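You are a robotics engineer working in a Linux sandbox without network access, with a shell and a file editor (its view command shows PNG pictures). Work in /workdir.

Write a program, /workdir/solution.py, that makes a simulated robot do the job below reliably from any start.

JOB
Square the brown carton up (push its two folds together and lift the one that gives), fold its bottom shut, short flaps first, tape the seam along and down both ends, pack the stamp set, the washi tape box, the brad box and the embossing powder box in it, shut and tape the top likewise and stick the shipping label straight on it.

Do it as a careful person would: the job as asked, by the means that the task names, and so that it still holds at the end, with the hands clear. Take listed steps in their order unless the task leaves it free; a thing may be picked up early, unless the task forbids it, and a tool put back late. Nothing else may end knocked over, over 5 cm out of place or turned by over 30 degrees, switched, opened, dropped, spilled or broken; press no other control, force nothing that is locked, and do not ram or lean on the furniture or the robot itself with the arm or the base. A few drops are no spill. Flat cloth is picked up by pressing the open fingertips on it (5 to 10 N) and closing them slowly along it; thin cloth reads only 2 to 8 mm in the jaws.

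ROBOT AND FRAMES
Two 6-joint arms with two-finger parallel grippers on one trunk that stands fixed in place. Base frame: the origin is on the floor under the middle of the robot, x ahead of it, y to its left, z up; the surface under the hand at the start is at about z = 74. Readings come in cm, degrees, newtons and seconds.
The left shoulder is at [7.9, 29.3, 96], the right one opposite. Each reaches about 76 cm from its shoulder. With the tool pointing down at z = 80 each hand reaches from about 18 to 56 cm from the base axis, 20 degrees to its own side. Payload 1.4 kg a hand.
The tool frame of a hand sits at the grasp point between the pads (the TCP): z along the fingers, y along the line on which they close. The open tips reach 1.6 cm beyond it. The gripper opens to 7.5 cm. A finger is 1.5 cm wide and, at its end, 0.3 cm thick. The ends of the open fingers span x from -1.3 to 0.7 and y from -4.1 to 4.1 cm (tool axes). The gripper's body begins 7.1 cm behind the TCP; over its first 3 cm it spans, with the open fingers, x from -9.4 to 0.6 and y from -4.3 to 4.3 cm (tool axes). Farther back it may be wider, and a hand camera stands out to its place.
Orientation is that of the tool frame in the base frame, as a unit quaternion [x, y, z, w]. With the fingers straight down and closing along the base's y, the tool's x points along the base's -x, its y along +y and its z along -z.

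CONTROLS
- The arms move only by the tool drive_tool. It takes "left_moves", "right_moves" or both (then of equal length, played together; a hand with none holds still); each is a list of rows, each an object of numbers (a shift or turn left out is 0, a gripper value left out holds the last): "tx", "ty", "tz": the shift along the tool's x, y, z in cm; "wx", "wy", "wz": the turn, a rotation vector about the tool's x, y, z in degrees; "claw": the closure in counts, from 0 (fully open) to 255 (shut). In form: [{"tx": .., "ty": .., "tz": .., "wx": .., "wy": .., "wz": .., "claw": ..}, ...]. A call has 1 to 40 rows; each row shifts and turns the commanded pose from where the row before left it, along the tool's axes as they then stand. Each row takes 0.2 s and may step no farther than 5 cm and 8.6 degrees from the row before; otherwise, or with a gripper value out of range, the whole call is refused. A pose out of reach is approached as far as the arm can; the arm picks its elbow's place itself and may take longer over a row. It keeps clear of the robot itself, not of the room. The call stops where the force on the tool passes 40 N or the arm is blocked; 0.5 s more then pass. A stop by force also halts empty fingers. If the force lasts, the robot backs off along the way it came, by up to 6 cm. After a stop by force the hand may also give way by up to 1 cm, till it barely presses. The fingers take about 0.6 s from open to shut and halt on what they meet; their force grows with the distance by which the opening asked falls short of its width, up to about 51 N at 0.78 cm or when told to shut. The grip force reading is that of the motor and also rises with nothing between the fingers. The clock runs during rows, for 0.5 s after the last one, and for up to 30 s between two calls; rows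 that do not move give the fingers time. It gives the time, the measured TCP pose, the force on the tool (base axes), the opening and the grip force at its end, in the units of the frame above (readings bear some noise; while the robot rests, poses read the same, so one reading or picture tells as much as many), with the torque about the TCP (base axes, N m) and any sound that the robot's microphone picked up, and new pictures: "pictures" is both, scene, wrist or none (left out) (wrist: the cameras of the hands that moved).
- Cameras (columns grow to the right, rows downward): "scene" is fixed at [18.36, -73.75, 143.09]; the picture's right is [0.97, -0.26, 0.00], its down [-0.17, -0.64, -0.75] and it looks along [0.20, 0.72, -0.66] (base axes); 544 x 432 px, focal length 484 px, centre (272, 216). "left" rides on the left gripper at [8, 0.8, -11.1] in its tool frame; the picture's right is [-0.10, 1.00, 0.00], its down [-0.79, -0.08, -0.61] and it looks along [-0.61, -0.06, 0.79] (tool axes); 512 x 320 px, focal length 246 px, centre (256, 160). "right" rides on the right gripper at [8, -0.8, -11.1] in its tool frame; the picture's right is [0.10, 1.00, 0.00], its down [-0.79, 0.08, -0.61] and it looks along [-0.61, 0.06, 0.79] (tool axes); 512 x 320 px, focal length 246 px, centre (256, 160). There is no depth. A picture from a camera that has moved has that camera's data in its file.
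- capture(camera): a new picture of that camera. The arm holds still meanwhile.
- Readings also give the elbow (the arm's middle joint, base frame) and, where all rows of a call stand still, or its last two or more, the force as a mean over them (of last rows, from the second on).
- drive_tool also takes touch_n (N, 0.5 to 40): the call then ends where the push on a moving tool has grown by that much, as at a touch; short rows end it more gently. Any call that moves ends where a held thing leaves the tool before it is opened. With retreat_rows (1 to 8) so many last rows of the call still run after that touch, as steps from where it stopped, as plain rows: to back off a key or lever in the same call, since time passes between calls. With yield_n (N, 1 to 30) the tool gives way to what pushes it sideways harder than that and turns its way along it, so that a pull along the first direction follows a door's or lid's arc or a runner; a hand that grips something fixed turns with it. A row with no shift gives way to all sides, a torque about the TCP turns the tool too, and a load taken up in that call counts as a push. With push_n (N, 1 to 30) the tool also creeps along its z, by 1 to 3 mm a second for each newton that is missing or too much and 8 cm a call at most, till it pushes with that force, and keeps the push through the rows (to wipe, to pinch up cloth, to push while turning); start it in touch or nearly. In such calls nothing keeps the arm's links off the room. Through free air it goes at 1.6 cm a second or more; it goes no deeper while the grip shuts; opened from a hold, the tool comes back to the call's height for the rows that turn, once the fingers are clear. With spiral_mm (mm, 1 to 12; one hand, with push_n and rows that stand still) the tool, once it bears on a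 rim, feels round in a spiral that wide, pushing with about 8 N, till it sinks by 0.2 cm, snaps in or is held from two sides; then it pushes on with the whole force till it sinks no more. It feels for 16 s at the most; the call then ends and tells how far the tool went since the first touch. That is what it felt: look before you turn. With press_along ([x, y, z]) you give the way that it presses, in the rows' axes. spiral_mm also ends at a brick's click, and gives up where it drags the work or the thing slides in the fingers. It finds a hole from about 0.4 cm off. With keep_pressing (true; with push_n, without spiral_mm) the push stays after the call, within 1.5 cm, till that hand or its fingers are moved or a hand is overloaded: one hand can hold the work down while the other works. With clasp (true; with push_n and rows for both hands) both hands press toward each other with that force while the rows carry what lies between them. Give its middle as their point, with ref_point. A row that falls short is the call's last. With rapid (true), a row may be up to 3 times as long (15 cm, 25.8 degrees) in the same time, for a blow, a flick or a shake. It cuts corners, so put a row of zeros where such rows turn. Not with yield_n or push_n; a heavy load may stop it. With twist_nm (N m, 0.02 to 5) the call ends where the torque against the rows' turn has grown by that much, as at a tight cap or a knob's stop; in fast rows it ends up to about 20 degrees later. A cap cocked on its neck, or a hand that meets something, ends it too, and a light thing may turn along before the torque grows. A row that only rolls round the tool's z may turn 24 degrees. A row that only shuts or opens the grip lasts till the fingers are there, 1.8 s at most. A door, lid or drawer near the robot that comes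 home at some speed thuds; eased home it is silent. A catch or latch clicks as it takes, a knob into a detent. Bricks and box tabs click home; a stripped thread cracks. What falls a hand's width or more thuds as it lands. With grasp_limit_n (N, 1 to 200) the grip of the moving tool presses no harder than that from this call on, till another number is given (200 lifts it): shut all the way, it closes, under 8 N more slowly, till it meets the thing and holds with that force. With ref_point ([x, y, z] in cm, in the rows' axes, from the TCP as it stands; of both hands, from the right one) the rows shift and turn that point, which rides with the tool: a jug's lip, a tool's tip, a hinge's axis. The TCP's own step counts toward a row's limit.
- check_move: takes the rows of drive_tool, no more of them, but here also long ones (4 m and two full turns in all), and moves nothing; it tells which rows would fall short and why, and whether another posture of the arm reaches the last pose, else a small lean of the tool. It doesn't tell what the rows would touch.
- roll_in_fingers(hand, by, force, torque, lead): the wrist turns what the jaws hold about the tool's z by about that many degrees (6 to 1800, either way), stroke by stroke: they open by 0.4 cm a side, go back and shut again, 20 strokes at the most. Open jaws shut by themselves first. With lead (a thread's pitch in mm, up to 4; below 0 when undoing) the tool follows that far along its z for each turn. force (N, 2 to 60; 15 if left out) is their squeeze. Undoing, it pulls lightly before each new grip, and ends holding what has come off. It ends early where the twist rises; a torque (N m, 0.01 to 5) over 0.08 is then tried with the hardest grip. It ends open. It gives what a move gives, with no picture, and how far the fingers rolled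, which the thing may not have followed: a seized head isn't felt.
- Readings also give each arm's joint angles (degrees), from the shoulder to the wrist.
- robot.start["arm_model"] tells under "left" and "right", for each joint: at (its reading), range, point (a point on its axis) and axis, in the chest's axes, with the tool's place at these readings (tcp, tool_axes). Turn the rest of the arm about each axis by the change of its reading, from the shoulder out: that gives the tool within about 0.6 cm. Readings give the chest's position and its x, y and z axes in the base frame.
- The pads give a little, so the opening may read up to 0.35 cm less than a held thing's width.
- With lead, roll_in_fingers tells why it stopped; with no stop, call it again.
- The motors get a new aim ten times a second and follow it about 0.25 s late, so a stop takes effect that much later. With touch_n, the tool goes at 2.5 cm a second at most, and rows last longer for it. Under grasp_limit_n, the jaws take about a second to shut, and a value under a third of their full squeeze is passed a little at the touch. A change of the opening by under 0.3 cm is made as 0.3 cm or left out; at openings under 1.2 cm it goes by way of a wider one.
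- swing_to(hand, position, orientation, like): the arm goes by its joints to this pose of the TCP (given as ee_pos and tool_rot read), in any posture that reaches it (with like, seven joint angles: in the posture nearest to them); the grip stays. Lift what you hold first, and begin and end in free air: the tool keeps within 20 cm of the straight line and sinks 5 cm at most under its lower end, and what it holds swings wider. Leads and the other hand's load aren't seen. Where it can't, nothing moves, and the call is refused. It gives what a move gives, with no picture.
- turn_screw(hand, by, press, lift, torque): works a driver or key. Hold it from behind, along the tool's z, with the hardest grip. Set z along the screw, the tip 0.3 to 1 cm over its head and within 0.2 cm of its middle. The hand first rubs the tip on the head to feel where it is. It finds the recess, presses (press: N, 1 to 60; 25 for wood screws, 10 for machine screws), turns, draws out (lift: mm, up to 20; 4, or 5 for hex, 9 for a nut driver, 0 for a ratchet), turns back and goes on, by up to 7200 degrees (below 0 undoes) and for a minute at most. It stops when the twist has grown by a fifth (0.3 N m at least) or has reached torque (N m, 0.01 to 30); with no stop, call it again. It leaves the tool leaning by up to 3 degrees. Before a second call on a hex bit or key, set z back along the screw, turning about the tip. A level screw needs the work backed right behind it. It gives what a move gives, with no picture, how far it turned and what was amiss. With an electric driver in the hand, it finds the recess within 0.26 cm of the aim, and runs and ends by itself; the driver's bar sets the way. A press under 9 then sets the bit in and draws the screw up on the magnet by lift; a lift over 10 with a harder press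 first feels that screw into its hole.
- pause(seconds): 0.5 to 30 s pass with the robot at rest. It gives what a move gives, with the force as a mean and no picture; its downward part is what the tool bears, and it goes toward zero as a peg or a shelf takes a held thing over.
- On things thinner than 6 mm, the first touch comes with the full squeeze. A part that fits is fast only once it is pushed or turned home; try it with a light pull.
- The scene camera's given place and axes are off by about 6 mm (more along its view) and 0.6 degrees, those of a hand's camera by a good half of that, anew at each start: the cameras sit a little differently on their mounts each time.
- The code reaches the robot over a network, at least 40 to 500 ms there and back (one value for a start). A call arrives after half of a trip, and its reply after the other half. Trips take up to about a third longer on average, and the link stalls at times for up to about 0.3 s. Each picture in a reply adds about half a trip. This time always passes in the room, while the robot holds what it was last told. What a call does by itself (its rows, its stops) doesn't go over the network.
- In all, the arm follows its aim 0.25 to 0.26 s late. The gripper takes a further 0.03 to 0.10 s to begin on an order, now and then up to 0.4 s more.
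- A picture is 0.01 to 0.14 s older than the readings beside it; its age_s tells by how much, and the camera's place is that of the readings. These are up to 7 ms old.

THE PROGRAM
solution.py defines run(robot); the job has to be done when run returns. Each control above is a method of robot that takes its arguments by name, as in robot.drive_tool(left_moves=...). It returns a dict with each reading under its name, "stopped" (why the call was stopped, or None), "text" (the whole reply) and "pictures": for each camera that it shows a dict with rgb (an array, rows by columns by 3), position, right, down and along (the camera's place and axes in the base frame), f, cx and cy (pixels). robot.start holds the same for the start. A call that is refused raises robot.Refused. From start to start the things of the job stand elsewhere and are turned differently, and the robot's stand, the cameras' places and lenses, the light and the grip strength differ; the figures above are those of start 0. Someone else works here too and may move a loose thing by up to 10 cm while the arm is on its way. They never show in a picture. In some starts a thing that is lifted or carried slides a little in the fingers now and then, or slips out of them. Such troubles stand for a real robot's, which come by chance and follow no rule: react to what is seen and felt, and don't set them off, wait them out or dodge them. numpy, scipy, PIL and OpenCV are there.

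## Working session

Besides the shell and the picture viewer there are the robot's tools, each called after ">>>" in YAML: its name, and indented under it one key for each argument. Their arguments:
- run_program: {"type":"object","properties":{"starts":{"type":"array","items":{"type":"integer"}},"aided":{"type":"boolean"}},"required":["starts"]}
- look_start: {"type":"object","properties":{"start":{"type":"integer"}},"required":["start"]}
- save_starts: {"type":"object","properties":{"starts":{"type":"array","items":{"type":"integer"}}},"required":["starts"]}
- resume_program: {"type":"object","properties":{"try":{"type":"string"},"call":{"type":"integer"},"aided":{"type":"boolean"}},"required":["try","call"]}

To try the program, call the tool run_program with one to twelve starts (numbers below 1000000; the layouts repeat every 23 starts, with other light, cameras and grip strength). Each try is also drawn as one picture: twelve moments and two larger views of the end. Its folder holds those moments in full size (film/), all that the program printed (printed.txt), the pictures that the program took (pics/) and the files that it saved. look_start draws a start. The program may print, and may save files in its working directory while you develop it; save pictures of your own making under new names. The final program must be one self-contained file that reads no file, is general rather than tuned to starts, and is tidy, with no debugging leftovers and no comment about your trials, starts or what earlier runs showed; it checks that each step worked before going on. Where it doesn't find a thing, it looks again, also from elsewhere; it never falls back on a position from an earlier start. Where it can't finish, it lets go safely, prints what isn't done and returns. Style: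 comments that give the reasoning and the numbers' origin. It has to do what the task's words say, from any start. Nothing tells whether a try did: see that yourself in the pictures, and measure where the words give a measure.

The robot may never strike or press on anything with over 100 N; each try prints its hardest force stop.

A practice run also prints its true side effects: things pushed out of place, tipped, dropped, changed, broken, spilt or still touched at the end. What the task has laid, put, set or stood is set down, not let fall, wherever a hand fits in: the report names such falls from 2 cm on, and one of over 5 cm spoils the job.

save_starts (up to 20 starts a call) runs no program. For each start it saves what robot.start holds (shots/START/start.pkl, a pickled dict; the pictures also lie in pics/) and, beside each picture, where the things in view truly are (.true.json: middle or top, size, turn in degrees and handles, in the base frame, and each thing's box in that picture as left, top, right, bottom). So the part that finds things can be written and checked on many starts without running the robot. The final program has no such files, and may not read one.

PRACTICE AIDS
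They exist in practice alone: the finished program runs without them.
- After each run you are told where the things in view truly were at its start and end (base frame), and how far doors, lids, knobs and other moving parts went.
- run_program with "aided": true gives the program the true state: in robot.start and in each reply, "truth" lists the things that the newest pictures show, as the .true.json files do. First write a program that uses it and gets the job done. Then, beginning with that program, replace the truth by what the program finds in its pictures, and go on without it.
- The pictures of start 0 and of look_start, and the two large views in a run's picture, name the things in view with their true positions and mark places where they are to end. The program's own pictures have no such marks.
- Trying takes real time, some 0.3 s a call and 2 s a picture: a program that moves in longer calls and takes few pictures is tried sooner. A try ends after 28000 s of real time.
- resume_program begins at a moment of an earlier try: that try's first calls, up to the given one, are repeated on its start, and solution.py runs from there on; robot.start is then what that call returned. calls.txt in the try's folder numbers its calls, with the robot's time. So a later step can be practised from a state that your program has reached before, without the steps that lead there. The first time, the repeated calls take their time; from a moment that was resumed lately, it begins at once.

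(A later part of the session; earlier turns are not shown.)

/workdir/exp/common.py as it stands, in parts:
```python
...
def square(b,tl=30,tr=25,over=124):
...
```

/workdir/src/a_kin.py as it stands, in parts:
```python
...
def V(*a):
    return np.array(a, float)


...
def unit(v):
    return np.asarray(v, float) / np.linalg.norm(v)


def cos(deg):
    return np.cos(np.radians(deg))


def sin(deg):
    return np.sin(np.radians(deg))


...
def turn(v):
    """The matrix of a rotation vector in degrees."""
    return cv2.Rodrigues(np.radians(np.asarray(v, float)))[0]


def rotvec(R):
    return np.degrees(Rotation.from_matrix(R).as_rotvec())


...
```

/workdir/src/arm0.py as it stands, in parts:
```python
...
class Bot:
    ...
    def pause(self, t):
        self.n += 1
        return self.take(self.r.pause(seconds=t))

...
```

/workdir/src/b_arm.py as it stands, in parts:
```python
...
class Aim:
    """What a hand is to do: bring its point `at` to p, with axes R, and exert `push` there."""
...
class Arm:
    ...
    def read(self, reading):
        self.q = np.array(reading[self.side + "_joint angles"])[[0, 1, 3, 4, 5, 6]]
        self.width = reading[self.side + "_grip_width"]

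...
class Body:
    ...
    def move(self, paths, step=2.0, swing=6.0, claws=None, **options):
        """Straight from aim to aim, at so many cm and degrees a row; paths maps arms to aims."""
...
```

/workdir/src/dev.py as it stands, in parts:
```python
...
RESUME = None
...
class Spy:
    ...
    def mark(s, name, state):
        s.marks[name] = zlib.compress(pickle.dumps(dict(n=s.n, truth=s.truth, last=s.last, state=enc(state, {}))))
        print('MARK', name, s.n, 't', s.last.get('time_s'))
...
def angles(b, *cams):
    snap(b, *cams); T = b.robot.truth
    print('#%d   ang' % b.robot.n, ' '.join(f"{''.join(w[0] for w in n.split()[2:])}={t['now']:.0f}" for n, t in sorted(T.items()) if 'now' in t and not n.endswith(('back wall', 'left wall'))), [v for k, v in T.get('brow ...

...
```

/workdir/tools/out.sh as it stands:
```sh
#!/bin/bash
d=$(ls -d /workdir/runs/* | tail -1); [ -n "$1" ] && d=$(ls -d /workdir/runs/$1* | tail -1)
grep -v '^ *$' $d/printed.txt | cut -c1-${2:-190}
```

```bash
cd /workdir && tools/out.sh | tail -n +11
```

```text
#13   ang bbf=0 btf=0 fbf=0 ftf=0 lbf=0 ltf=0 rbf=-0 rtf=-0 rw=15 [[37.3, -5.9, 74.2], -89.0, 0]
#14  l aim [38.   3.7 74.4] err [-0.16  0.13 -0.32] [ 0.2  0.1 -0.3] push [-0.1 -1.5 -0.7] w 0.0 q [ 26  42 110  11  63  30]
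#14  r aim [ 36.5 -20.6  87.7] err [ 0.14 -0.29 -0.13] [-0.5 -0.3 -0.4] push [-0.3  2.3 -0.9] w 1.45 q [  2   3 130  22  71  13]
#15   ang bbf=0 btf=0 fbf=0 ftf=0 lbf=0 ltf=0 rbf=-0 rtf=-0 rw=71 [[37.2, -6.0, 74.2], -90.0, 0]
#16  l aim [38. -4. 75.] err [-0.07  0.75 -0.7 ] [2.5 0.1 0.5] push [ 0.1 -2.   2.5] w 0.0 q [ 32  46 108  -2  57  42]
#16  r aim [ 37.  -25.   88.3] err [ 0.37 -0.23 -0.07] [-0.9 -0.7 -0.3] push [-1.1  0.6  1.3] w 1.45 q [ -6   5 125  28  67   4]
#17   ang bbf=0 btf=0 fbf=0 ftf=0 lbf=0 ltf=0 rbf=-0 rtf=-0 rw=83 [[37.5, -12.9, 74.4], -88.0, 1]
#18  l aim [38.  -5.9 82.8] err [-0.22  0.8  -1.09] [2.  1.  0.8] push [-0.2 -1.9  1.3] w 0.0 q [ 34  36 103  11  57  44]
#18  r aim [ 37.  -21.8  88.2] err [ 0.42 -0.2   0.09] [-0.  -0.7 -0.5] push [-0.2  1.5 -1.2] w 1.45 q [  0   4 127  25  69  10]
#19   ang bbf=0 btf=0 fbf=0 ftf=0 lbf=0 ltf=0 rbf=-0 rtf=-0 rw=119 [[37.6, -13.8, 78.0], -87.0, 23]
#21  l aim [38.  -4.  74.4] err [ 0.01  0.21 -0.21] [0.9 0.1 0.3] push [ 0.1 -0.7  1.1] w 0.0 q [ 32  47 108  -4  56  42]
#21  r aim [ 37.  -21.1  88. ] err [ 0.32 -0.11  0.13] [ 0.2 -0.7 -0.3] push [-0.1  0.9 -1.4] w 1.45 q [  1   4 127  24  69  11]
#22   ang bbf=0 btf=0 fbf=0 ftf=0 lbf=0 ltf=0 rbf=-0 rtf=-0 rw=103 [[37.6, -13.7, 74.4], -88.0, 1]
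#23  l aim [38.  -3.  74.8] err [-0.18  0.22 -0.48] [0.9 0.6 0.2] push [ 0.2 -0.   0.9] w 0.0 q [ 31  46 109  -3  55  41]
#23  r aim [ 37.  -26.5  89.3] err [-0.09  0.19 -0.06] [-0.2 -0.3  0.2] push [-1.2 -1.2  2.1] w 1.45 q [ -8   4 124  32  65   1]
#24   ang bbf=0 btf=0 fbf=0 ftf=0 lbf=0 ltf=0 rbf=-0 rtf=-0 rw=63 [[37.3, -13.4, 74.2], -89.0, 0]
MARK square 24 t 29.4
[(np.float64(3.7308568920738443), np.float64(19.15818720494967)), (np.float64(6.730657661586458), np.float64(25.41352171345786))]
#30  l aim [34.6 -3.1 81.4] err [ 0.13 -0.02  0.18] [-0.1 -0.5  0.2] push [-0.4 -3.6  0.3] w 0.0 q [ 43  26 150 -67  78  30]
#30  r aim [ 35.  -23.8  81.4] err [-0.2   0.08 -0.15] [ 0.2  0.6 -0.4] push [-0.6  3.6  0.1] w 0.0 q [-16  22 144  -9  30 -26]
#32   ang bbf=0 btf=0 fbf=0 ftf=0 lbf=0 ltf=0 rbf=-0 rtf=-0 rw=64 [[37.5, -10.1, 74.4], -91.0, 1]
#33  l aim [34.6 -3.1 84.4] err [ 0.01 -1.16  1.39] [-2.4 -1.9 -1.6] push [-1.4  1.   1.1] w 0.0 q [ 44  18 149 -59  77  30]
#33  r aim [ 35.  -23.8  84.4] err [-0.62  0.75  0.05] [1.7 1.1 1. ] push [-0.7  1.1  0.5] w 0.0 q [-15  15 143   0  28 -26]
#34   ang bbf=0 btf=0 fbf=0 ftf=0 lbf=0 ltf=0 rbf=-0 rtf=-0 rw=58 [[37.2, -9.8, 75.9], -91.0, 10]
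#36   ang bbf=0 btf=0 fbf=0 ftf=0 lbf=0 ltf=0 rbf=-0 rtf=-0 rw=56 [[37.2, -5.4, 74.2], -94.0, 0]
#38   ang bbf=0 btf=0 fbf=0 ftf=0 lbf=0 ltf=0 rbf=-0 rtf=-0 rw=56 [[37.2, -5.4, 74.2], -94.0, 0]
#40   ang bbf=0 btf=0 fbf=0 ftf=0 lbf=0 ltf=0 rbf=-0 rtf=-0 rw=56 [[37.2, -5.4, 74.2], -94.0, 0]
#42   ang bbf=0 btf=0 fbf=0 ftf=0 lbf=0 ltf=0 rbf=-0 rtf=-0 rw=56 [[37.2, -5.4, 74.2], -94.0, 0]
#42  l aim [34.6 -2.7 92.3] err [ 0.02 -0.85  0.71] [-1.8 -0.8 -0.6] push [0.1 0.  0.1] w 0.0 q [29 27 99 31 37 47]
#42  r aim [ 34.6 -23.4  92.3] err [ 2.31  0.71 -1.16] [ 1.2 -7.3 -1. ] push [ 0.2  0.5 -0.8] w 0.0 q [ -9  42  79  88  42 -15]
MARK hung 42 t 49.7
#43  l aim [35.  -2.7 88.2] err [ 0.13 -0.83  0.72] [-1.7 -0.6 -0.3] push [-0.2 -0.2 -0.1] w 0.0 q [ 28  32 102  24  37  47]
#43  r aim [ 35.  -23.4  88.2] err [0.43 0.98 0.24] [ 1.8 -0.8 -0.8] push [ 0.5  0.3 -0.3] w 0.0 q [ -9  46  81  88  43 -15]
#46   ang bbf=0 btf=0 fbf=0 ftf=0 lbf=0 ltf=0 rbf=-0 rtf=-0 rw=56 [[37.2, -5.4, 74.2], -94.0, 0]
#48   ang bbf=0 btf=0 fbf=0 ftf=0 lbf=0 ltf=0 rbf=-0 rtf=-0 rw=56 [[37.2, -5.4, 74.2], -94.0, 0]
MARK up 48 t 54.7
```

```bash
cd /workdir && ls -la . src exp tools
```

```text
.:
total 72
drwxr-xr-x 11 agent agent  4096 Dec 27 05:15 .
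drwxr-xr-x 22 root  root   4096 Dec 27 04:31 ..
drwxr-xr-x  2 agent agent  4096 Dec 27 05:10 exp
drwxr-xr-x  2 agent agent  4096 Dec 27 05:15 old
drwxr-xr-x  2 agent agent  4096 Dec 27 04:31 pics
drwxr-xr-x 21 agent agent  4096 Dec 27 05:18 runs
drwxr-xr-x 25 agent agent  4096 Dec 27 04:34 shots
-rw-r--r--  1 agent agent 23246 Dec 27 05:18 solution.py
drwxr-xr-x  2 agent agent  4096 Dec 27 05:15 src
drwxr-xr-x  3 agent agent  4096 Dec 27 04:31 start0
drwxr-xr-x  2 agent agent  4096 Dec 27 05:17 tools
drwxr-xr-x  2 agent agent  4096 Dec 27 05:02 v

exp:
total 48
drwxr-xr-x  2 agent agent 4096 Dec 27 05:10 .
drwxr-xr-x 11 agent agent 4096 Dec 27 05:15 ..
-rw-r--r--  1 agent agent 3451 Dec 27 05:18 common.py
-rw-r--r--  1 agent agent 1306 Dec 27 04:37 e1.py
-rw-r--r--  1 agent agent  952 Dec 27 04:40 e2.py
-rw-r--r--  1 agent agent 1299 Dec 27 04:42 e3.py
-rw-r--r--  1 agent agent 1624 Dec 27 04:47 e4.py
-rw-r--r--  1 agent agent 1557 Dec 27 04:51 e5.py
-rw-r--r--  1 agent agent 1303 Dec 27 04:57 e6.py
-rw-r--r--  1 agent agent 1966 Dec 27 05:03 e7.py
-rw-r--r--  1 agent agent 1154 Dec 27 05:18 e8.py
-rw-r--r--  1 agent agent 1158 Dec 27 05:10 e9.py

src:
total 44
drwxr-xr-x  2 agent agent  4096 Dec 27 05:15 .
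drwxr-xr-x 11 agent agent  4096 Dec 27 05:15 ..
-rw-r--r--  1 agent agent  4243 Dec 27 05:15 a_kin.py
-rw-r--r--  1 agent agent  6213 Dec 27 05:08 arm0.py
-rw-r--r--  1 agent agent 10430 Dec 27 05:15 b_arm.py
-rw-r--r--  1 agent agent  3968 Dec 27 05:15 dev.py
-rw-r--r--  1 agent agent  3587 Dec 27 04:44 kin.py

tools:
total 48
drwxr-xr-x  2 agent agent 4096 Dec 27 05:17 .
drwxr-xr-x 11 agent agent 4096 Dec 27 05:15 ..
-rw-r--r--  1 agent agent  580 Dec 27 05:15 build.py
-rw-r--r--  1 agent agent 1899 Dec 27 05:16 dry.py
-rw-r--r--  1 agent agent 1303 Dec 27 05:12 fitkin.py
-rwxr-xr-x  1 agent agent   86 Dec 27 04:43 last.sh
-rw-r--r--  1 agent agent 2015 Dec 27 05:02 maps.py
-rw-r--r--  1 agent agent  662 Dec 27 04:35 mont.py
-rwxr-xr-x  1 agent agent  154 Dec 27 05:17 out.sh
-rw-r--r--  1 agent agent  904 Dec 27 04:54 rect.py
-rw-r--r--  1 agent agent  703 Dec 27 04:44 stiff.py
-rw-r--r--  1 agent agent 3039 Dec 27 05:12 truecam.py
```

```bash
cd /workdir && cat src/a_kin.py src/b_arm.py
```

```text
import itertools
import math

import cv2
import numpy as np
from scipy.optimize import least_squares
from scipy.spatial.transform import Rotation

X, Y, Z = np.eye(3)
O = np.zeros(3)
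SIDES = ("left", "right")
TABLE = 74.0


class Trouble(Exception):
    """A step did not work."""


class Stopped(Trouble):
    """The robot cut a move short."""


# ------------------------------------------------------------------ geometry


def V(*a):
    return np.array(a, float)


def norm(v):
    return float(np.linalg.norm(v))


def unit(v):
    return np.asarray(v, float) / np.linalg.norm(v)


def cos(deg):
    return np.cos(np.radians(deg))


def sin(deg):
    return np.sin(np.radians(deg))


def wrap(deg, period=360.0):
    return (deg + period / 2) % period - period / 2


def turn(v):
    """The matrix of a rotation vector in degrees."""
    return cv2.Rodrigues(np.radians(np.asarray(v, float)))[0]


def rotvec(R):
    return np.degrees(Rotation.from_matrix(R).as_rotvec())


def Rx(deg):
    c, s = math.cos(math.radians(deg)), math.sin(math.radians(deg))
    return np.array([[1, 0, 0], [0, c, -s], [0, s, c]])


def Ry(deg):
    c, s = math.cos(math.radians(deg)), math.sin(math.radians(deg))
    return np.array([[c, 0, s], [0, 1, 0], [-s, 0, c]])


def Rz(deg):
    c, s = math.cos(math.radians(deg)), math.sin(math.radians(deg))
    return np.array([[c, -s, 0], [s, c, 0], [0, 0, 1]])


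def frame(z, x):
    """Axes with z as given and x as near to the given one as can be."""
    z = unit(z)
    x = unit(x - (x @ z) * z)
    return np.column_stack([x, np.cross(z, x), z])


CUBE = np.array(list(itertools.product((-0.5, 0.5), repeat=3)))


class Box:
    def __init__(self, centre, R, size):
        self.centre, self.R, self.size = np.asarray(centre, float), R, np.asarray(size, float)

    def corners(self):
        return self.centre + (CUBE * self.size) @ self.R.T

    def distance(self, points):
        """Signed distance of the points from the box."""
        d = np.abs((points - self.centre) @ self.R) - self.size / 2
        return np.linalg.norm(np.maximum(d, 0), axis=-1) + np.minimum(d.max(-1), 0)


# ---------------------------------------------------------------- kinematics

# Link lengths and joint ranges are those of robot.start["arm_model"]; its third joint is fixed.
UPPER, FORE, FORE_UP, WRIST, HAND, TIP_OFF = 26.4, 24.5, 6.0, 7.4, 16.63, 4.4
Q_LOW, Q_HIGH = V(-148, -88, 2, -88, 2, -118), V(173, 118, 175, 88, 178, 118)
DOWN = np.diag([-1.0, 1.0, -1.0])  # fingers down, camera toward the robot


def shoulder(sign):
    return V(6, 30 * sign, 96)


def chain(sign, q):
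    """A point on each joint's axis, the axes, and the tool pose; sign is +1 for the left arm."""
    R1 = Rz(-sign * q[0])
    p2 = shoulder(sign) + 2 * R1[:, 0]
    p3 = p2 + UPPER * (R1 @ Ry(q[1]))[:, 2]
    p4 = p3 + R1 @ Ry(q[1] + q[2] - 90) @ V(FORE, 0, FORE_UP)
    R4 = R1 @ Ry(q[1] + q[2] + q[3] - 180)
    p5 = p4 - WRIST * R4[:, 2]
    R5 = R4 @ Rx(sign * (q[4] - 90))
    R6 = R5 @ Rz(sign * q[5])
    points = np.array([shoulder(sign), p2, p3, p4, p5, p5])
    axes = np.array([-sign * Z, R1[:, 1], R1[:, 1], R1[:, 1], sign * R4[:, 0], sign * R5[:, 2]])
    return points, axes, p5 + R6 @ V(-TIP_OFF, 0, -HAND), R6 @ DOWN


def forward(sign, q):
    return chain(sign, q)[2:]


def inverse(sign, p, R):
    """Joint angles (elbow up) for a tool pose, and how many cm the wrist could reach farther."""
    w = p - HAND * R[:, 2] - TIP_OFF * R[:, 0] - shoulder(sign)
    yaw = math.atan2(w[1], w[0])
    M = Rz(-math.degrees(yaw)) @ R @ DOWN
    side = math.asin(max(-1.0, min(1.0, -M[1, 2])))
    pitch = math.atan2(M[0, 2], M[2, 2])
    roll = math.atan2(M[1, 0], M[1, 1])
    r = math.hypot(w[0], w[1]) - 2 + WRIST * math.sin(pitch)
    h = w[2] + WRIST * math.cos(pitch)
    fore, d = math.hypot(FORE, FORE_UP), math.hypot(r, h)
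    bend = math.acos(max(-1.0, min(1.0, (d * d - UPPER**2 - fore**2) / (2 * UPPER * fore))))
    q2 = math.atan2(r, h) - math.atan2(fore * math.sin(bend), UPPER + fore * math.cos(bend))
    q3 = bend + math.atan2(FORE_UP, FORE)
    q4 = (pitch - q2 - q3) % (2 * math.pi) - math.pi
    return np.degrees([-sign * yaw, q2, q3, q4, sign * side + math.pi / 2, sign * roll]), UPPER + fore - d


# ---------------------------------------------------------------------- arms

TIP = V(-0.3, 0, 1.6)  # the middle of the shut fingertips, in tool axes
STIFFNESS = V(80, 80, 80, 10, 10, 10)  # N m per radian: joint deflection against the force read
FRICTION = V(0.22, 0.55, 0.5, 0.4, 0.5, 0.4)  # degrees by which each joint rests short of its aim
# The finger's outline as the hand cameras show it: z, the x of its slanted edge, its thickness.
FINGER = ((1.6, -1.3, 0.3), (0, -1.9, 0.5), (-1.5, -3.0, 0.9), (-3, -4.5, 1.5), (-4.3, -6.7, 2.1),
          (-5.3, -9.4, 2.3), (-6.7, -9.4, 2.3))


def hand_shape(width):
    """The hand as balls (x, y, z, radius) in tool axes; the first ones are the fingertips."""
    balls = []
    for z, back, thick in FINGER:
        for x in np.linspace(0.6, back, 2 + int(-back / 1.6)):
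            balls += [(x, s * (width / 2 + y), z, 0) for s in (1, -1) for y in (0, thick)]
    balls += [(x, y, -8, 0.9) for x in (-8.5, -6.5, -4.4, -2.3, -0.3) for y in (-3.4, -1.2, 1.2, 3.4)]
    balls += [(-TIP_OFF, 0, z, 3.1) for z in (-10.5, -13, -15.5, -18)]
    balls += [(x, 0, -11.7, 0.9) for x in (0.5, 2.5, 4.5, 6.5)] + [(8.8, 0, -11.9, 2.2)]
    return np.array(balls)


class Aim:
    """What a hand is to do: bring its point `at` to p, with axes R, and exert `push` there."""

    def __init__(self, p, R, at=TIP, push=O):
        self.p, self.R, self.at, self.push = np.asarray(p, float), R, at, push

    def pose(self):
        return self.p - self.R @ self.at, self.R

    def moved(self, shift=O, push=O):
        return Aim(self.p + shift, self.R, self.at, push)

    def toward(self, other, share):
        p = self.p + self.R @ (other.at - self.at)
        R = self.R @ turn(share * rotvec(self.R.T @ other.R))
        return Aim(p + share * (other.p - p), R, other.at, self.push + share * (other.push - self.push))


class Arm:
    """One arm: its calibration, its readings, and the command that it holds."""

    def __init__(self, side, reading):
        self.side, self.sign = side, 1 if side == "left" else -1
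        self.error = np.zeros(18)  # joint zeros, base turn and shift, camera turn and shift
        self.load = None  # (weight, centre of mass in tool axes) of what it carries
        self.read(reading)
        self.rest()

    def read(self, reading):
        self.q = np.array(reading[self.side + "_joint angles"])[[0, 1, 3, 4, 5, 6]]
        self.width = reading[self.side + "_grip_width"]

    def rest(self):
        """Take the present place as the command, as the robot does after a stop."""
        self.sent, self.lead = self.q.copy(), np.zeros(6)
        self.aim = Aim(*self.pose(), at=O)

    def to_world(self, p, R=None, error=None):
        error = self.error if error is None else error
        B, s = turn(error[6:9]), shoulder(self.sign)
        p = s + (p - s) @ B.T + error[9:12]
        return p if R is None else (p, B @ R)

    def pose(self, q=None, error=None):
        """Where the tool truly is at these joint readings."""
        error = self.error if error is None else error
        return self.to_world(*forward(self.sign, (self.q if q is None else q) + error[:6]), error)

    def point(self, at=TIP):
        p, R = self.pose()
        return p + R @ at

    def joints(self, aim):
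        """The readings at which the tool is at the aim, and the command that holds it there."""
        B, s = turn(self.error[6:9]), shoulder(self.sign)
        p, R = aim.pose()
        q, spare = inverse(self.sign, s + B.T @ (p - s - self.error[9:12]), B.T @ R)
        points, axes, p, R = chain(self.sign, q)
        forces = [(aim.push, aim.at)] + ([(self.load[0] * Z, self.load[1])] if self.load else [])
        torque = sum(np.cross(axes, (p + R @ at - points) / 100) @ f for f, at in forces)
        q = q - self.error[:6]
        return q, q + np.degrees(torque / STIFFNESS), spare

    def margin(self, aim):
        """Degrees left to the nearest joint limit; a cm of reach counts as 8 of them."""
        q, command, spare = self.joints(aim)
        both = np.array([q, command])
        return min((both - Q_LOW).min(), (Q_HIGH - both).min(), 8 * (spare - 0.4), 2 * (both[:, 2].min() - 25))

    def push(self, at):
        """The force that the point exerts, from how far the joints are held off their command."""
        points, axes, p, R = chain(self.sign, self.q + self.error[:6])
        torque = np.radians(self.sent - self.lead - self.q) * STIFFNESS
        if self.load:
            torque -= np.cross(axes, (p + R @ self.load[1] - points) / 100) @ (self.load[0] * Z)
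        weight = 1 / (FRICTION * STIFFNESS)
        J = np.cross(axes, (p + R @ at - points) / 100)
        return np.linalg.lstsq(J * weight[:, None], torque * weight, rcond=None)[0]

    def balls(self, q=None, width=None):
        """The hand and the links from the elbow on, as centres and radii."""
        q = (self.q if q is None else q) + self.error[:6]
        points, axes, p, R = chain(self.sign, q)
        hand = hand_shape(self.width if width is None else width)
        links = [points[2] + k * (points[3] - points[2]) for k in np.linspace(0, 1, 7)]
        links += [(points[3] + points[4]) / 2] + [points[4] + k * self.sign * axes[4] for k in (5, 7.5)]
        centres = np.vstack([p + hand[:, :3] @ R.T, links])
        return self.to_world(centres), np.r_[hand[:, 3], np.full(len(links), 3.7)]

    def clearance(self, aim, boxes, width=None):
        centres, radii = self.balls(self.joints(aim)[0], width)
        return min((box.distance(centres) - radii).min() for box in boxes)


class Body:
    """Both arms, moved through drive_tool."""

    ROW = (4.6, 8.0)  # cm and degrees a row, just inside drive_tool's limits

    def __init__(self, robot):
        self.robot = robot
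        self.left, self.right = self.arms = [Arm(side, robot.start) for side in SIDES]

    def send(self, commands, claws=None, **options):
        """Play lists of joint commands, leading each joint by its friction."""
        poses = {}
        for arm, qs in commands.items():
            poses[arm] = [forward(arm.sign, arm.sent)]
            for q in qs:
                arm.lead = np.clip(arm.lead + q - (arm.sent - arm.lead), -FRICTION, FRICTION)
                arm.sent = q + arm.lead
                poses[arm].append(forward(arm.sign, arm.sent))
        self.play(poses, claws, **options)

    def play(self, poses, claws=None, **options):
        rows = {arm: [] for arm in poses}
        for k in range(1, len(next(iter(poses.values())))):
            steps = {arm: (P[k - 1][1].T @ (P[k][0] - P[k - 1][0]), rotvec(P[k - 1][1].T @ P[k][1]))
                     for arm, P in poses.items()}
            n = max(math.ceil(max(norm(t) / 4.95, norm(w) / 8.55, 0.5)) for t, w in steps.values())
            for arm, (t, w) in steps.items():
                for i in range(n):
                    step = [*turn(-w * i / n) @ t / n, *w / n]
                    rows[arm].append(dict(zip(("tx", "ty", "tz", "wx", "wy", "wz"), map(float, step))))
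        for arm, width in (claws or {}).items():
            rows[arm][0]["claw"] = round(255 * (1 - min(max(width, 0), 7.5) / 7.5))
        for k in range(0, len(next(iter(rows.values()))), 40):
            reply = self.robot.drive_tool(**{a.side + "_moves": r[k:k + 40] for a, r in rows.items()}, **options)
            for arm in self.arms:
                arm.read(reply)
            if reply["stopped"] or "short by" in reply["text"]:
                for arm in rows:
                    arm.rest()
                raise Stopped(reply["stopped"] or "a pose is out of reach")

    def move(self, paths, step=2.0, swing=6.0, claws=None, **options):
        """Straight from aim to aim, at so many cm and degrees a row; paths maps arms to aims."""
        paths = {arm: p if isinstance(p, list) else [p] for arm, p in paths.items()}
        commands = {arm: [] for arm in paths}
        for k in range(len(next(iter(paths.values())))):
            n = 1
            for arm, path in paths.items():
                a, b = arm.aim.toward(path[k], 0), path[k]
                n = max(n, norm(b.p - a.p) / step, norm(rotvec(a.R.T @ b.R)) / swing, norm(b.push - a.push) / 1.5)
            n = math.ceil(n)
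            for arm, path in paths.items():
                aims = [arm.aim.toward(path[k], (i + 1) / n) for i in range(n)]
                commands[arm] += [np.clip(arm.joints(a)[1], Q_LOW + 1, Q_HIGH - 1) for a in aims]
                arm.aim = path[k]
        self.send(commands, claws, **options)

    def travel(self, paths, pace=1.0, claws=None):
        """From aim to aim by the joints, through free air."""
        paths = {arm: p if isinstance(p, list) else [p] for arm, p in paths.items()}
        commands = {}
        for arm, path in paths.items():
            qs = [arm.sent - arm.lead]
            for aim in path:
                a, b = qs[-1], np.clip(arm.joints(aim)[1], Q_LOW + 1, Q_HIGH - 1)
                P = [forward(arm.sign, a + (b - a) * k / 12) for k in range(13)]
                n = 12 * max(max(norm(p - o) / self.ROW[0], norm(rotvec(Q.T @ R)) / self.ROW[1])
                             for (o, Q), (p, R) in zip(P, P[1:]))
                n = math.ceil(n / pace / 0.9 + 0.01)
                qs += [a + (b - a) * (k + 1) / n for k in range(n)]
            commands[arm], arm.aim = qs[1:], path[-1]
        n = max(map(len, commands.values()))
        self.send({arm: qs + qs[-1:] * (n - len(qs)) for arm, qs in commands.items()}, claws)

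    def grip(self, claws, **options):
        self.play({arm: [forward(arm.sign, arm.sent)] * 2 for arm in claws}, claws, **options)

    def settle(self, *arms, within=0.2):
        """Work off what friction has left between the aims and the readings, in free air."""
        for _ in range(3):
            poses = {}
            for arm in arms:
                if norm(arm.point(arm.aim.at) - arm.aim.p) > within:
                    q, command, _ = arm.joints(arm.aim)
                    miss, before = q - arm.q, forward(arm.sign, arm.sent)
                    back = (miss * arm.lead < 0) & (np.abs(miss) > 0.2)
                    arm.lead = np.clip(np.where(back, np.sign(miss) * FRICTION, arm.lead + miss), -2.5, 2.5)
                    arm.sent = command + arm.lead
                    poses[arm] = [before, forward(arm.sign, arm.sent)]
            if not poses:
                return
            self.play(poses)
```

```bash
cd /workdir && cat src/dev.py exp/common.py exp/e8.py tools/build.py tools/dry.py tools/out.sh
```

```text
# ------------------------------------------------------------------ dev only
import pickle, base64, zlib, traceback, time
np.set_printoptions(precision=2, suppress=True, linewidth=200)
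RESUME = None
CAL = None

def enc(o, memo):
    if isinstance(o, Spy): return ('__spy__',)
    if isinstance(o, (list, tuple)) and not hasattr(o, '_fields'): return type(o)(enc(x, memo) for x in o)
    if isinstance(o, dict): return {k: enc(v, memo) for k, v in o.items()}
    if type(o).__name__ in globals() and globals()[type(o).__name__] is type(o) and hasattr(o, '__dict__'):
        if id(o) in memo: return ('__ref__', id(o))
        memo[id(o)] = 1
        return ('__obj__', id(o), type(o).__name__, enc({k: v for k, v in o.__dict__.items() if not k.startswith('_')}, memo))
    return o

def dec(o, memo, spy):
    if isinstance(o, tuple) and len(o) and isinstance(o[0], str):
        if o[0] == '__spy__': return spy
        if o[0] == '__ref__': return memo[o[1]]
        if o[0] == '__obj__':
            memo[o[1]] = x = object.__new__(globals()[o[2]]); x.__dict__.update(dec(o[3], memo, spy)); return x
    if isinstance(o, (list, tuple)): return type(o)(dec(x, memo, spy) for x in o)
    if isinstance(o, dict): return {k: dec(v, memo, spy) for k, v in o.items()}
    return o

class Spy:
    def __init__(s, robot):
        s.r = robot; s.start = robot.start; s.Refused = robot.Refused; s.n = 0; s.truth = {}; s.marks = {}; s.log = []; s.last = {}
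        s.take(robot.start, 'start')
    def take(s, r, tag):
        if 'left_ee_pos' in r: s.last = {k: v for k, v in r.items() if k not in ('pictures', 'truth', 'text')}
        for t in r.get('truth') or []: s.truth[t['name']] = t
        if r.get('pictures'):
            pics = {k: dict(v, rgb=cv2.imencode('.png', v['rgb'])[1]) for k, v in r['pictures'].items()}
            s.log.append(dict(n=s.n, tag=tag, pictures=pics, truth=r.get('truth'), last=s.last))
        if r.get('stopped') or 'short' in r.get('text', '') or 'sound' in r.get('text', '') or 'heard' in r.get('text', ''):
            print('   >>#%d' % s.n, [l[:230] for l in r['text'].split('\n') if not l.startswith(('left_', 'right_', 'chest', 'time_s', 'right joints', 'left joints', 'pictures', 'stops so'))])
        return r
    def __getattr__(s, name):
        f = getattr(s.r, name)
        def call(**k):
            r = f(**k); s.n += 1
            return s.take(r, k.get('camera', name))
        return call
    def mark(s, name, state):
        s.marks[name] = zlib.compress(pickle.dumps(dict(n=s.n, truth=s.truth, last=s.last, state=enc(state, {}))))
        print('MARK', name, s.n, 't', s.last.get('time_s'))
    def resume(s):
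        d = pickle.loads(zlib.decompress(base64.b64decode(RESUME))); s.n, s.truth, s.last = d['n'], d['truth'], d['last']
        return dec(d['state'], {}, s)
    def save(s):
        pickle.dump(s.marks, open('marks.pkl', 'wb')); pickle.dump(s.log, open('log.pkl', 'wb'))

def tell(b, *arms, tag=''):
    for a in arms or b.arms:
        print('#%d' % b.robot.n, tag, a.side[0], 'aim', np.round(a.aim.p, 1), 'err', a.point(a.aim.at) - a.aim.p, np.round(rotvec(a.pose()[1] @ a.aim.R.T), 1), 'push', np.round(a.push(a.aim.at), 1), 'w', a.width, 'q', np.round(a.q).astype(int))

def snap(b, *cams):
    for c in cams: b.robot.capture(camera=c)

def angles(b, *cams):
    snap(b, *cams); T = b.robot.truth
    print('#%d   ang' % b.robot.n, ' '.join(f"{''.join(w[0] for w in n.split()[2:])}={t['now']:.0f}" for n, t in sorted(T.items()) if 'now' in t and not n.endswith(('back wall', 'left wall'))), [v for k, v in T.get('brown carton', {}).items() if k in ('centre', 'yaw', 'tilt')])

def run(robot):
    spy = Spy(robot); b = None
    try:
        b = spy.resume() if RESUME else begin(spy)
        main(b)
    except Exception:
        print(traceback.format_exc()[-700:])
        for c in ('scene', 'left', 'right'): robot.capture(camera=c)
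    finally:
        print(' ' * 1500)
        spy.save()

CAL13 = dict(left=[-0.01, -0.3, 1.18, 4.31, -0.23, -1.44, 0.42, -1.06, 0.0, 2.13, -0.26, -0.65, 0.01, 0.31, -0.09, -0.12, 0.24, -0.33],
 right=[-0.67, 1.7, 0.36, -6.15, -0.88, 1.88, -0.19, -2.0, -0.01, -3.01, -0.25, -0.1, 0.25, -0.13, -0.06, -0.1, 0.18, 0.11])
def begin(spy):
    b = Body(spy)
    for a in b.arms: a.error = V(*CAL13[a.side]); a.rest()
    return b
def scene(b):
    T=b.robot.truth; B=[Box(T[n]['centre'],Rz(T[n]['yaw']),T[n]['size']) for n in ('stamp set','washi tape box','brad box','embossing powder box')]
    g=V(*T['red tape gun']['centre']); G=Rz(T['red tape gun']['yaw'])
    B+=[Box(g+G@V(-9,-1.7,-.4),G,(12.6,2.4,3.2)),Box(g+G@V(3.8,.9,0),G,(9.6,9.6,5.6)),Box(g+G@V(12,-3,0),G,(6.5,6,5.6))]
    return B
def carton(b):
    c=b.robot.truth['brown carton']; return V(*c['centre'][:2],74),Rz(c['yaw']+90)

def square(b,tl=30,tr=25,over=124):
    L,R=b.arms
    b.travel({L:Aim(V(32,18,96),DOWN),R:Aim(V(34,-28,96),DOWN)}); snap(b,'right','left')
    C,G=carton(b); e,d=G[:,0],-G[:,1]; B=scene(b)
    def fold(th): return C+10*d+.35*Z+14*(cos(th)*d+sin(th)*Z)
    plans={}
    for a,P,tilt,h in ((L,C-10*d+.35*Z,tl,.35),(R,fold(2),tr,.84)):
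        best=None
        for off in (0,1,-1,2,-2,3,-3):
            for pitch in (0,10,20,30):
                Rt=frame(-Z+a.sign*np.tan(np.radians(tilt))*d+np.tan(np.radians(pitch))*e,-e)
                w=max(0,h/abs(Rt[2,1])-.6); w=w if w>.25 else 0
                aim=Aim(P+off*e,Rt,V(-.3 if pitch==0 else .4,-a.sign*(w/2+.3),1.6))
                c=a.clearance(aim.moved(-a.sign*.7*d),B,w); m=a.margin(aim.moved(O,a.sign*15*d))
                sc=min(c,1.5)+min(m,10)/5-.05*abs(off)-pitch/100
                if best is None or sc>best[0]: best=(sc,aim,w,off,pitch,c,m)
        plans[a]=best; print(a.side,np.round(best[2:],2))
    aL,aR=plans[L][1],plans[R][1]
    b.travel({L:aL.moved(-.7*d+8*Z),R:aR.moved(.7*d+8*Z)},claws={a:p[2]+.05*(p[2]>0) for a,p in plans.items()})
    b.move({L:aL.moved(-.7*d+Z),R:aR.moved(.7*d+Z)}); b.settle(L,R); tell(b)
    b.move({L:aL.moved(-.7*d,-4*Z),R:aR.moved(.7*d,-4*Z)},step=.5); tell(b); snap(b,'left','right')
    u=unit((aR.p-aL.p)*V(1,1,0))
    b.move({L:[aL.moved(O,F*u-4*Z) for F in (5,15)],R:[aR.moved(O,-F*u-3*Z) for F in (5,15)]},step=.4); tell(b); snap(b,'left','right')
    b.move({L:aL.moved(O,15*u-4*Z),R:aR.moved(fold(12)-fold(2),-15*u+1.3*Z)},step=.5); tell(b); angles(b,'right')
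    if b.robot.truth['brown carton right wall']['now']<3: raise Trouble('flat')
    eL,eR=(aL.p-C)@e,(aR.p-C)@e
    C1,G1=V(37,-14,74),np.eye(3)
    def pair(th,F,k=0,phi=0,lean=0,down=0):
        Gk=G@turn(k*rotvec(G.T@G1)); Ck=C+k*(C1-C); e,d=Gk[:,0],-Gk[:,1]
        foot=Ck+10*d+.35*Z
        pl=foot+20*(-cos(phi)*d+sin(phi)*Z)+eL*e; pr=foot+14*(cos(th-phi)*d+sin(th-phi)*Z)+eR*e
        v=unit(pr-pl); T=Gk@G.T
        return Aim(pl,turn(-lean*e)@T@aL.R,aL.at,F*v*(V(1,1,0) if down else 1)-down*Z),Aim(pr,T@aR.R,aR.at,-F*v)
    def go(*ps,**k):
        b.move({L:[p[0] for p in ps],R:[p[1] for p in ps]},**k); tell(b); angles(b,'right')
    go(*[pair(th,F,down=3) for th,F in ((20,12),(30,9),(45,6),(60,4))],pair(72,2,down=1.5),step=1.2)
    go(pair(80,1.5,.5,2),pair(88,1,1,2,12),step=1.2)
    go(pair(100,1,1,8,12),pair(112,1,1,17,12),pair(over,1,1,25,12),step=1.2); snap(b,'scene')
    go(pair(112,1,1,12,12),pair(102,.5,1,0,12),step=1.2)
    p=pair(84,0,1,0,12)
    go(pair(92,0,1,0,12),(p[0].moved(Y+.5*Z),p[1].moved(-Y+Z)),step=1)

def main(b):
    L,R=b.arms
    if not RESUME: square(b); b.robot.mark('square',b)
    C,G=carton(b); C=C+7.35*Z; B=scene(b)
    def hands(C,G,pitch,gap,F,ex=-2.5,tn=0):
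        return {a:Aim(C+G@Ry(tn)@V(ex,a.sign*(10.35+gap),0),G@Ry(-pitch)@Rx(-a.sign*50)@DOWN,V(-.3,-a.sign*.3,1.6),-a.sign*F*G[:,1]) for a in b.arms}
    h=hands(C,G,50,3,0); print([(a.clearance(h[a],B,0),a.margin(h[a])) for a in b.arms])
    b.move({L:L.aim.moved(3*Y+7*Z),R:R.aim.moved(-7*Y)},claws={L:0,R:0})
    b.move(h); b.settle(L,R); snap(b,'scene')
    b.move(hands(C,G,50,0,0),step=.7); b.move(hands(C,G,50,0,4),step=.5); tell(b); angles(b,'left','right')
    b.move(hands(C+3*Z,G,50,0,4),step=1); tell(b); angles(b,'scene')
    C=V(37,-13,90); G=np.eye(3)
    b.move(hands(C,G,50,0,4),step=1.5,swing=3); angles(b,'scene')
    for t in (25,50,70):
        b.move(hands(C-t/90*2*X,G,50-t,0,4,tn=t),step=1,swing=4); angles(b,'scene')
    tell(b); b.robot.mark('hung',b)
    b.move(hands(V(35,-13,85.7),G,-20,0,4,tn=90),step=.7); tell(b); angles(b,'scene','left','right')
    b.move(hands(V(35,-13,85.7),G,-20,2.5,0,tn=90),step=.7); angles(b,'scene')
    b.robot.mark('up',b)
# build.py exp/eN.py [run[:start] mark]
import sys,pickle,base64,glob,zlib,os
s=''.join(open(f).read() for f in sorted(glob.glob('src/[a-z]_*.py')))+open('src/dev.py').read()+open('exp/common.py').read()+open(sys.argv[1]).read()
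if len(sys.argv)>2:
    r=sys.argv[2].split(':'); d=glob.glob(f'runs/{int(r[0]):03d}_start'+(r[1] if len(r)>1 else '*'))[0]
    m=pickle.load(open(d+'/marks.pkl','rb'))[sys.argv[3]]
    s=s.replace('RESUME = None','RESUME = %r'%base64.b64encode(m).decode())
    print('resume',d,pickle.loads(zlib.decompress(m))['n'])
open('solution.py','w').write(s)
# dry run of solution.py with perfect following
import sys,pickle,json,os,glob
sys.path.insert(0,'/workdir'); os.makedirs('/tmp/dry',exist_ok=True); os.chdir('/tmp/dry')
import solution as S, numpy as np
n=sys.argv[1]
class Fake:
    class Refused(Exception): pass
    def __init__(s):
        s.start=pickle.load(open(f'/workdir/shots/{n}/start.pkl','rb')); T={}
        for f in glob.glob(f'/workdir/shots/{n}/pics/*.true.json'):
            for t in json.load(open(f))['things']: T[t['name']]=t
        T.setdefault('red tape gun',dict(name='red tape gun',centre=[42.4,-41.9,76.9],yaw=10))
        T['brown carton right wall']=dict(name='brown carton right wall',now=90)
        s.start['truth']=list(T.values()); s.d=dict(s.start); s.d['text']=''; s.d['stopped']=None; s.d.pop('pictures')
        if S.RESUME:
            d=pickle.loads(S.zlib.decompress(S.base64.b64decode(S.RESUME))); s.d.update(d['last']); s.d['truth']=[]; s.start=s.d
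            b=S.dec(d['state'],{},None); b=getattr(b,'body',b)
            for a in b.arms: s.d[a.side+'_joint angles']=list(np.insert(a.sent,2,0))
        s.P={h:S.forward(g,np.delete(s.d[h+'_joint angles'],2)) for h,g in (('left',1),('right',-1))}
    def drive_tool(s,**k):
        for h,g in (('left',1),('right',-1)):
            p,R=s.P[h]; m=99
            for r in k.get(h+'_moves',[]):
                p=p+R@[r.get(a,0) for a in('tx','ty','tz')]; R=R@S.turn([r.get(a,0) for a in('wx','wy','wz')])
                q,sp=S.inverse(g,p,R); mm=min((q-S.Q_LOW).min(),(S.Q_HIGH-q).min(),8*sp)
                if mm<m: m,qq=mm,q
                if 'claw' in r: s.d[h+'_grip_width']=7.5*(1-r['claw']/255)
            if m<2: print('!! margin',h,round(m,1),np.round(qq))
            s.P[h]=p,R; s.d[h+'_joint angles']=list(np.insert(S.inverse(g,p,R)[0],2,0))
        return dict(s.d)
    def capture(s,**k): return dict(s.d)
    pause=capture
S.run(Fake())
#!/bin/bash
d=$(ls -d /workdir/runs/* | tail -1); [ -n "$1" ] && d=$(ls -d /workdir/runs/$1* | tail -1)
grep -v '^ *$' $d/printed.txt | cut -c1-${2:-190}
```

```bash
cd /workdir && python - <<'E'
s=open('exp/common.py').read()
i=s.index("    C1,G1=V(37,-14,74)")
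s=s[:i]+'''    b.sq=dict(C=C,G=G,aL=aL,aR=aR,eL=eL,eR=eR)
    go(b,*[pair(b,th,F,0,down=3) for th,F in ((20,12),(30,9),(45,6),(60,4))],pair(b,72,2,0,down=1.5),step=1.2)
    go(b,pair(b,80,1.5,.5,2),pair(b,88,1,1,2,12),step=1.2)
def pair(b,th,F,k=1,phi=0,lean=0,down=0):
    C,G,aL,aR,eL,eR=[b.sq[n] for n in 'C G aL aR eL eR'.split()]
    C1,G1=V(37,-14,74),np.eye(3)
    Gk=G@turn(k*rotvec(G.T@G1)); Ck=C+k*(C1-C); e,d=Gk[:,0],-Gk[:,1]
    foot=Ck+10*d+.35*Z
    pl=foot+20*(-cos(phi)*d+sin(phi)*Z)+eL*e; pr=foot+14*(cos(th-phi)*d+sin(th-phi)*Z)+eR*e
    v=unit(pr-pl); T=Gk@G.T
    return Aim(pl,turn(-lean*e)@T@aL.R,aL.at,F*v*(V(1,1,0) if down else 1)-down*Z),Aim(pr,T@aR.R,aR.at,-F*v)
def go(b,*ps,**k):
    b.move({b.left:[p[0] for p in ps],b.right:[p[1] for p in ps]},**k); angles(b,'right')
'''
open('exp/common.py','w').write(s)
E
cat > exp/e10.py <<'E'
def main(b):
    L,R=b.arms
    if not RESUME: square(b); b.robot.mark('sq88',b)
    def rel(*ths): go(b,*[pair(b,t,0,1,0,12,down=.01) for t in ths],step=1.5)
    for dwell in (0,10,30,30):
        print('dwell',dwell)
        if dwell: b.robot.pause(seconds=dwell); angles(b,'right')
        rel(75,60,45,30)
        rel(45,60,75,90)
    b.robot.mark('x',b)
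E
python tools/build.py exp/e10.py && python tools/dry.py 13 | tail -5
```

```text
#38   ang bbf=0 fbf=0 ftf=0 lbf=0 ltf=0 rbf=-0 rw=90 [[36.8, -6.3, 74.2], -91.0, 0]
#40   ang bbf=0 fbf=0 ftf=0 lbf=0 ltf=0 rbf=-0 rw=90 [[36.8, -6.3, 74.2], -91.0, 0]
#42   ang bbf=0 fbf=0 ftf=0 lbf=0 ltf=0 rbf=-0 rw=90 [[36.8, -6.3, 74.2], -91.0, 0]
MARK x 42 t 0.0
                                                                                                                                                                                                                                                                                                                                                                                                                                                                                                                                                                                                                                                                                                                                                                                                                                                                                                                                                                                                                                                                                                                                                                                                                                                                                                                                                                                                                                                                                                                                                            
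```

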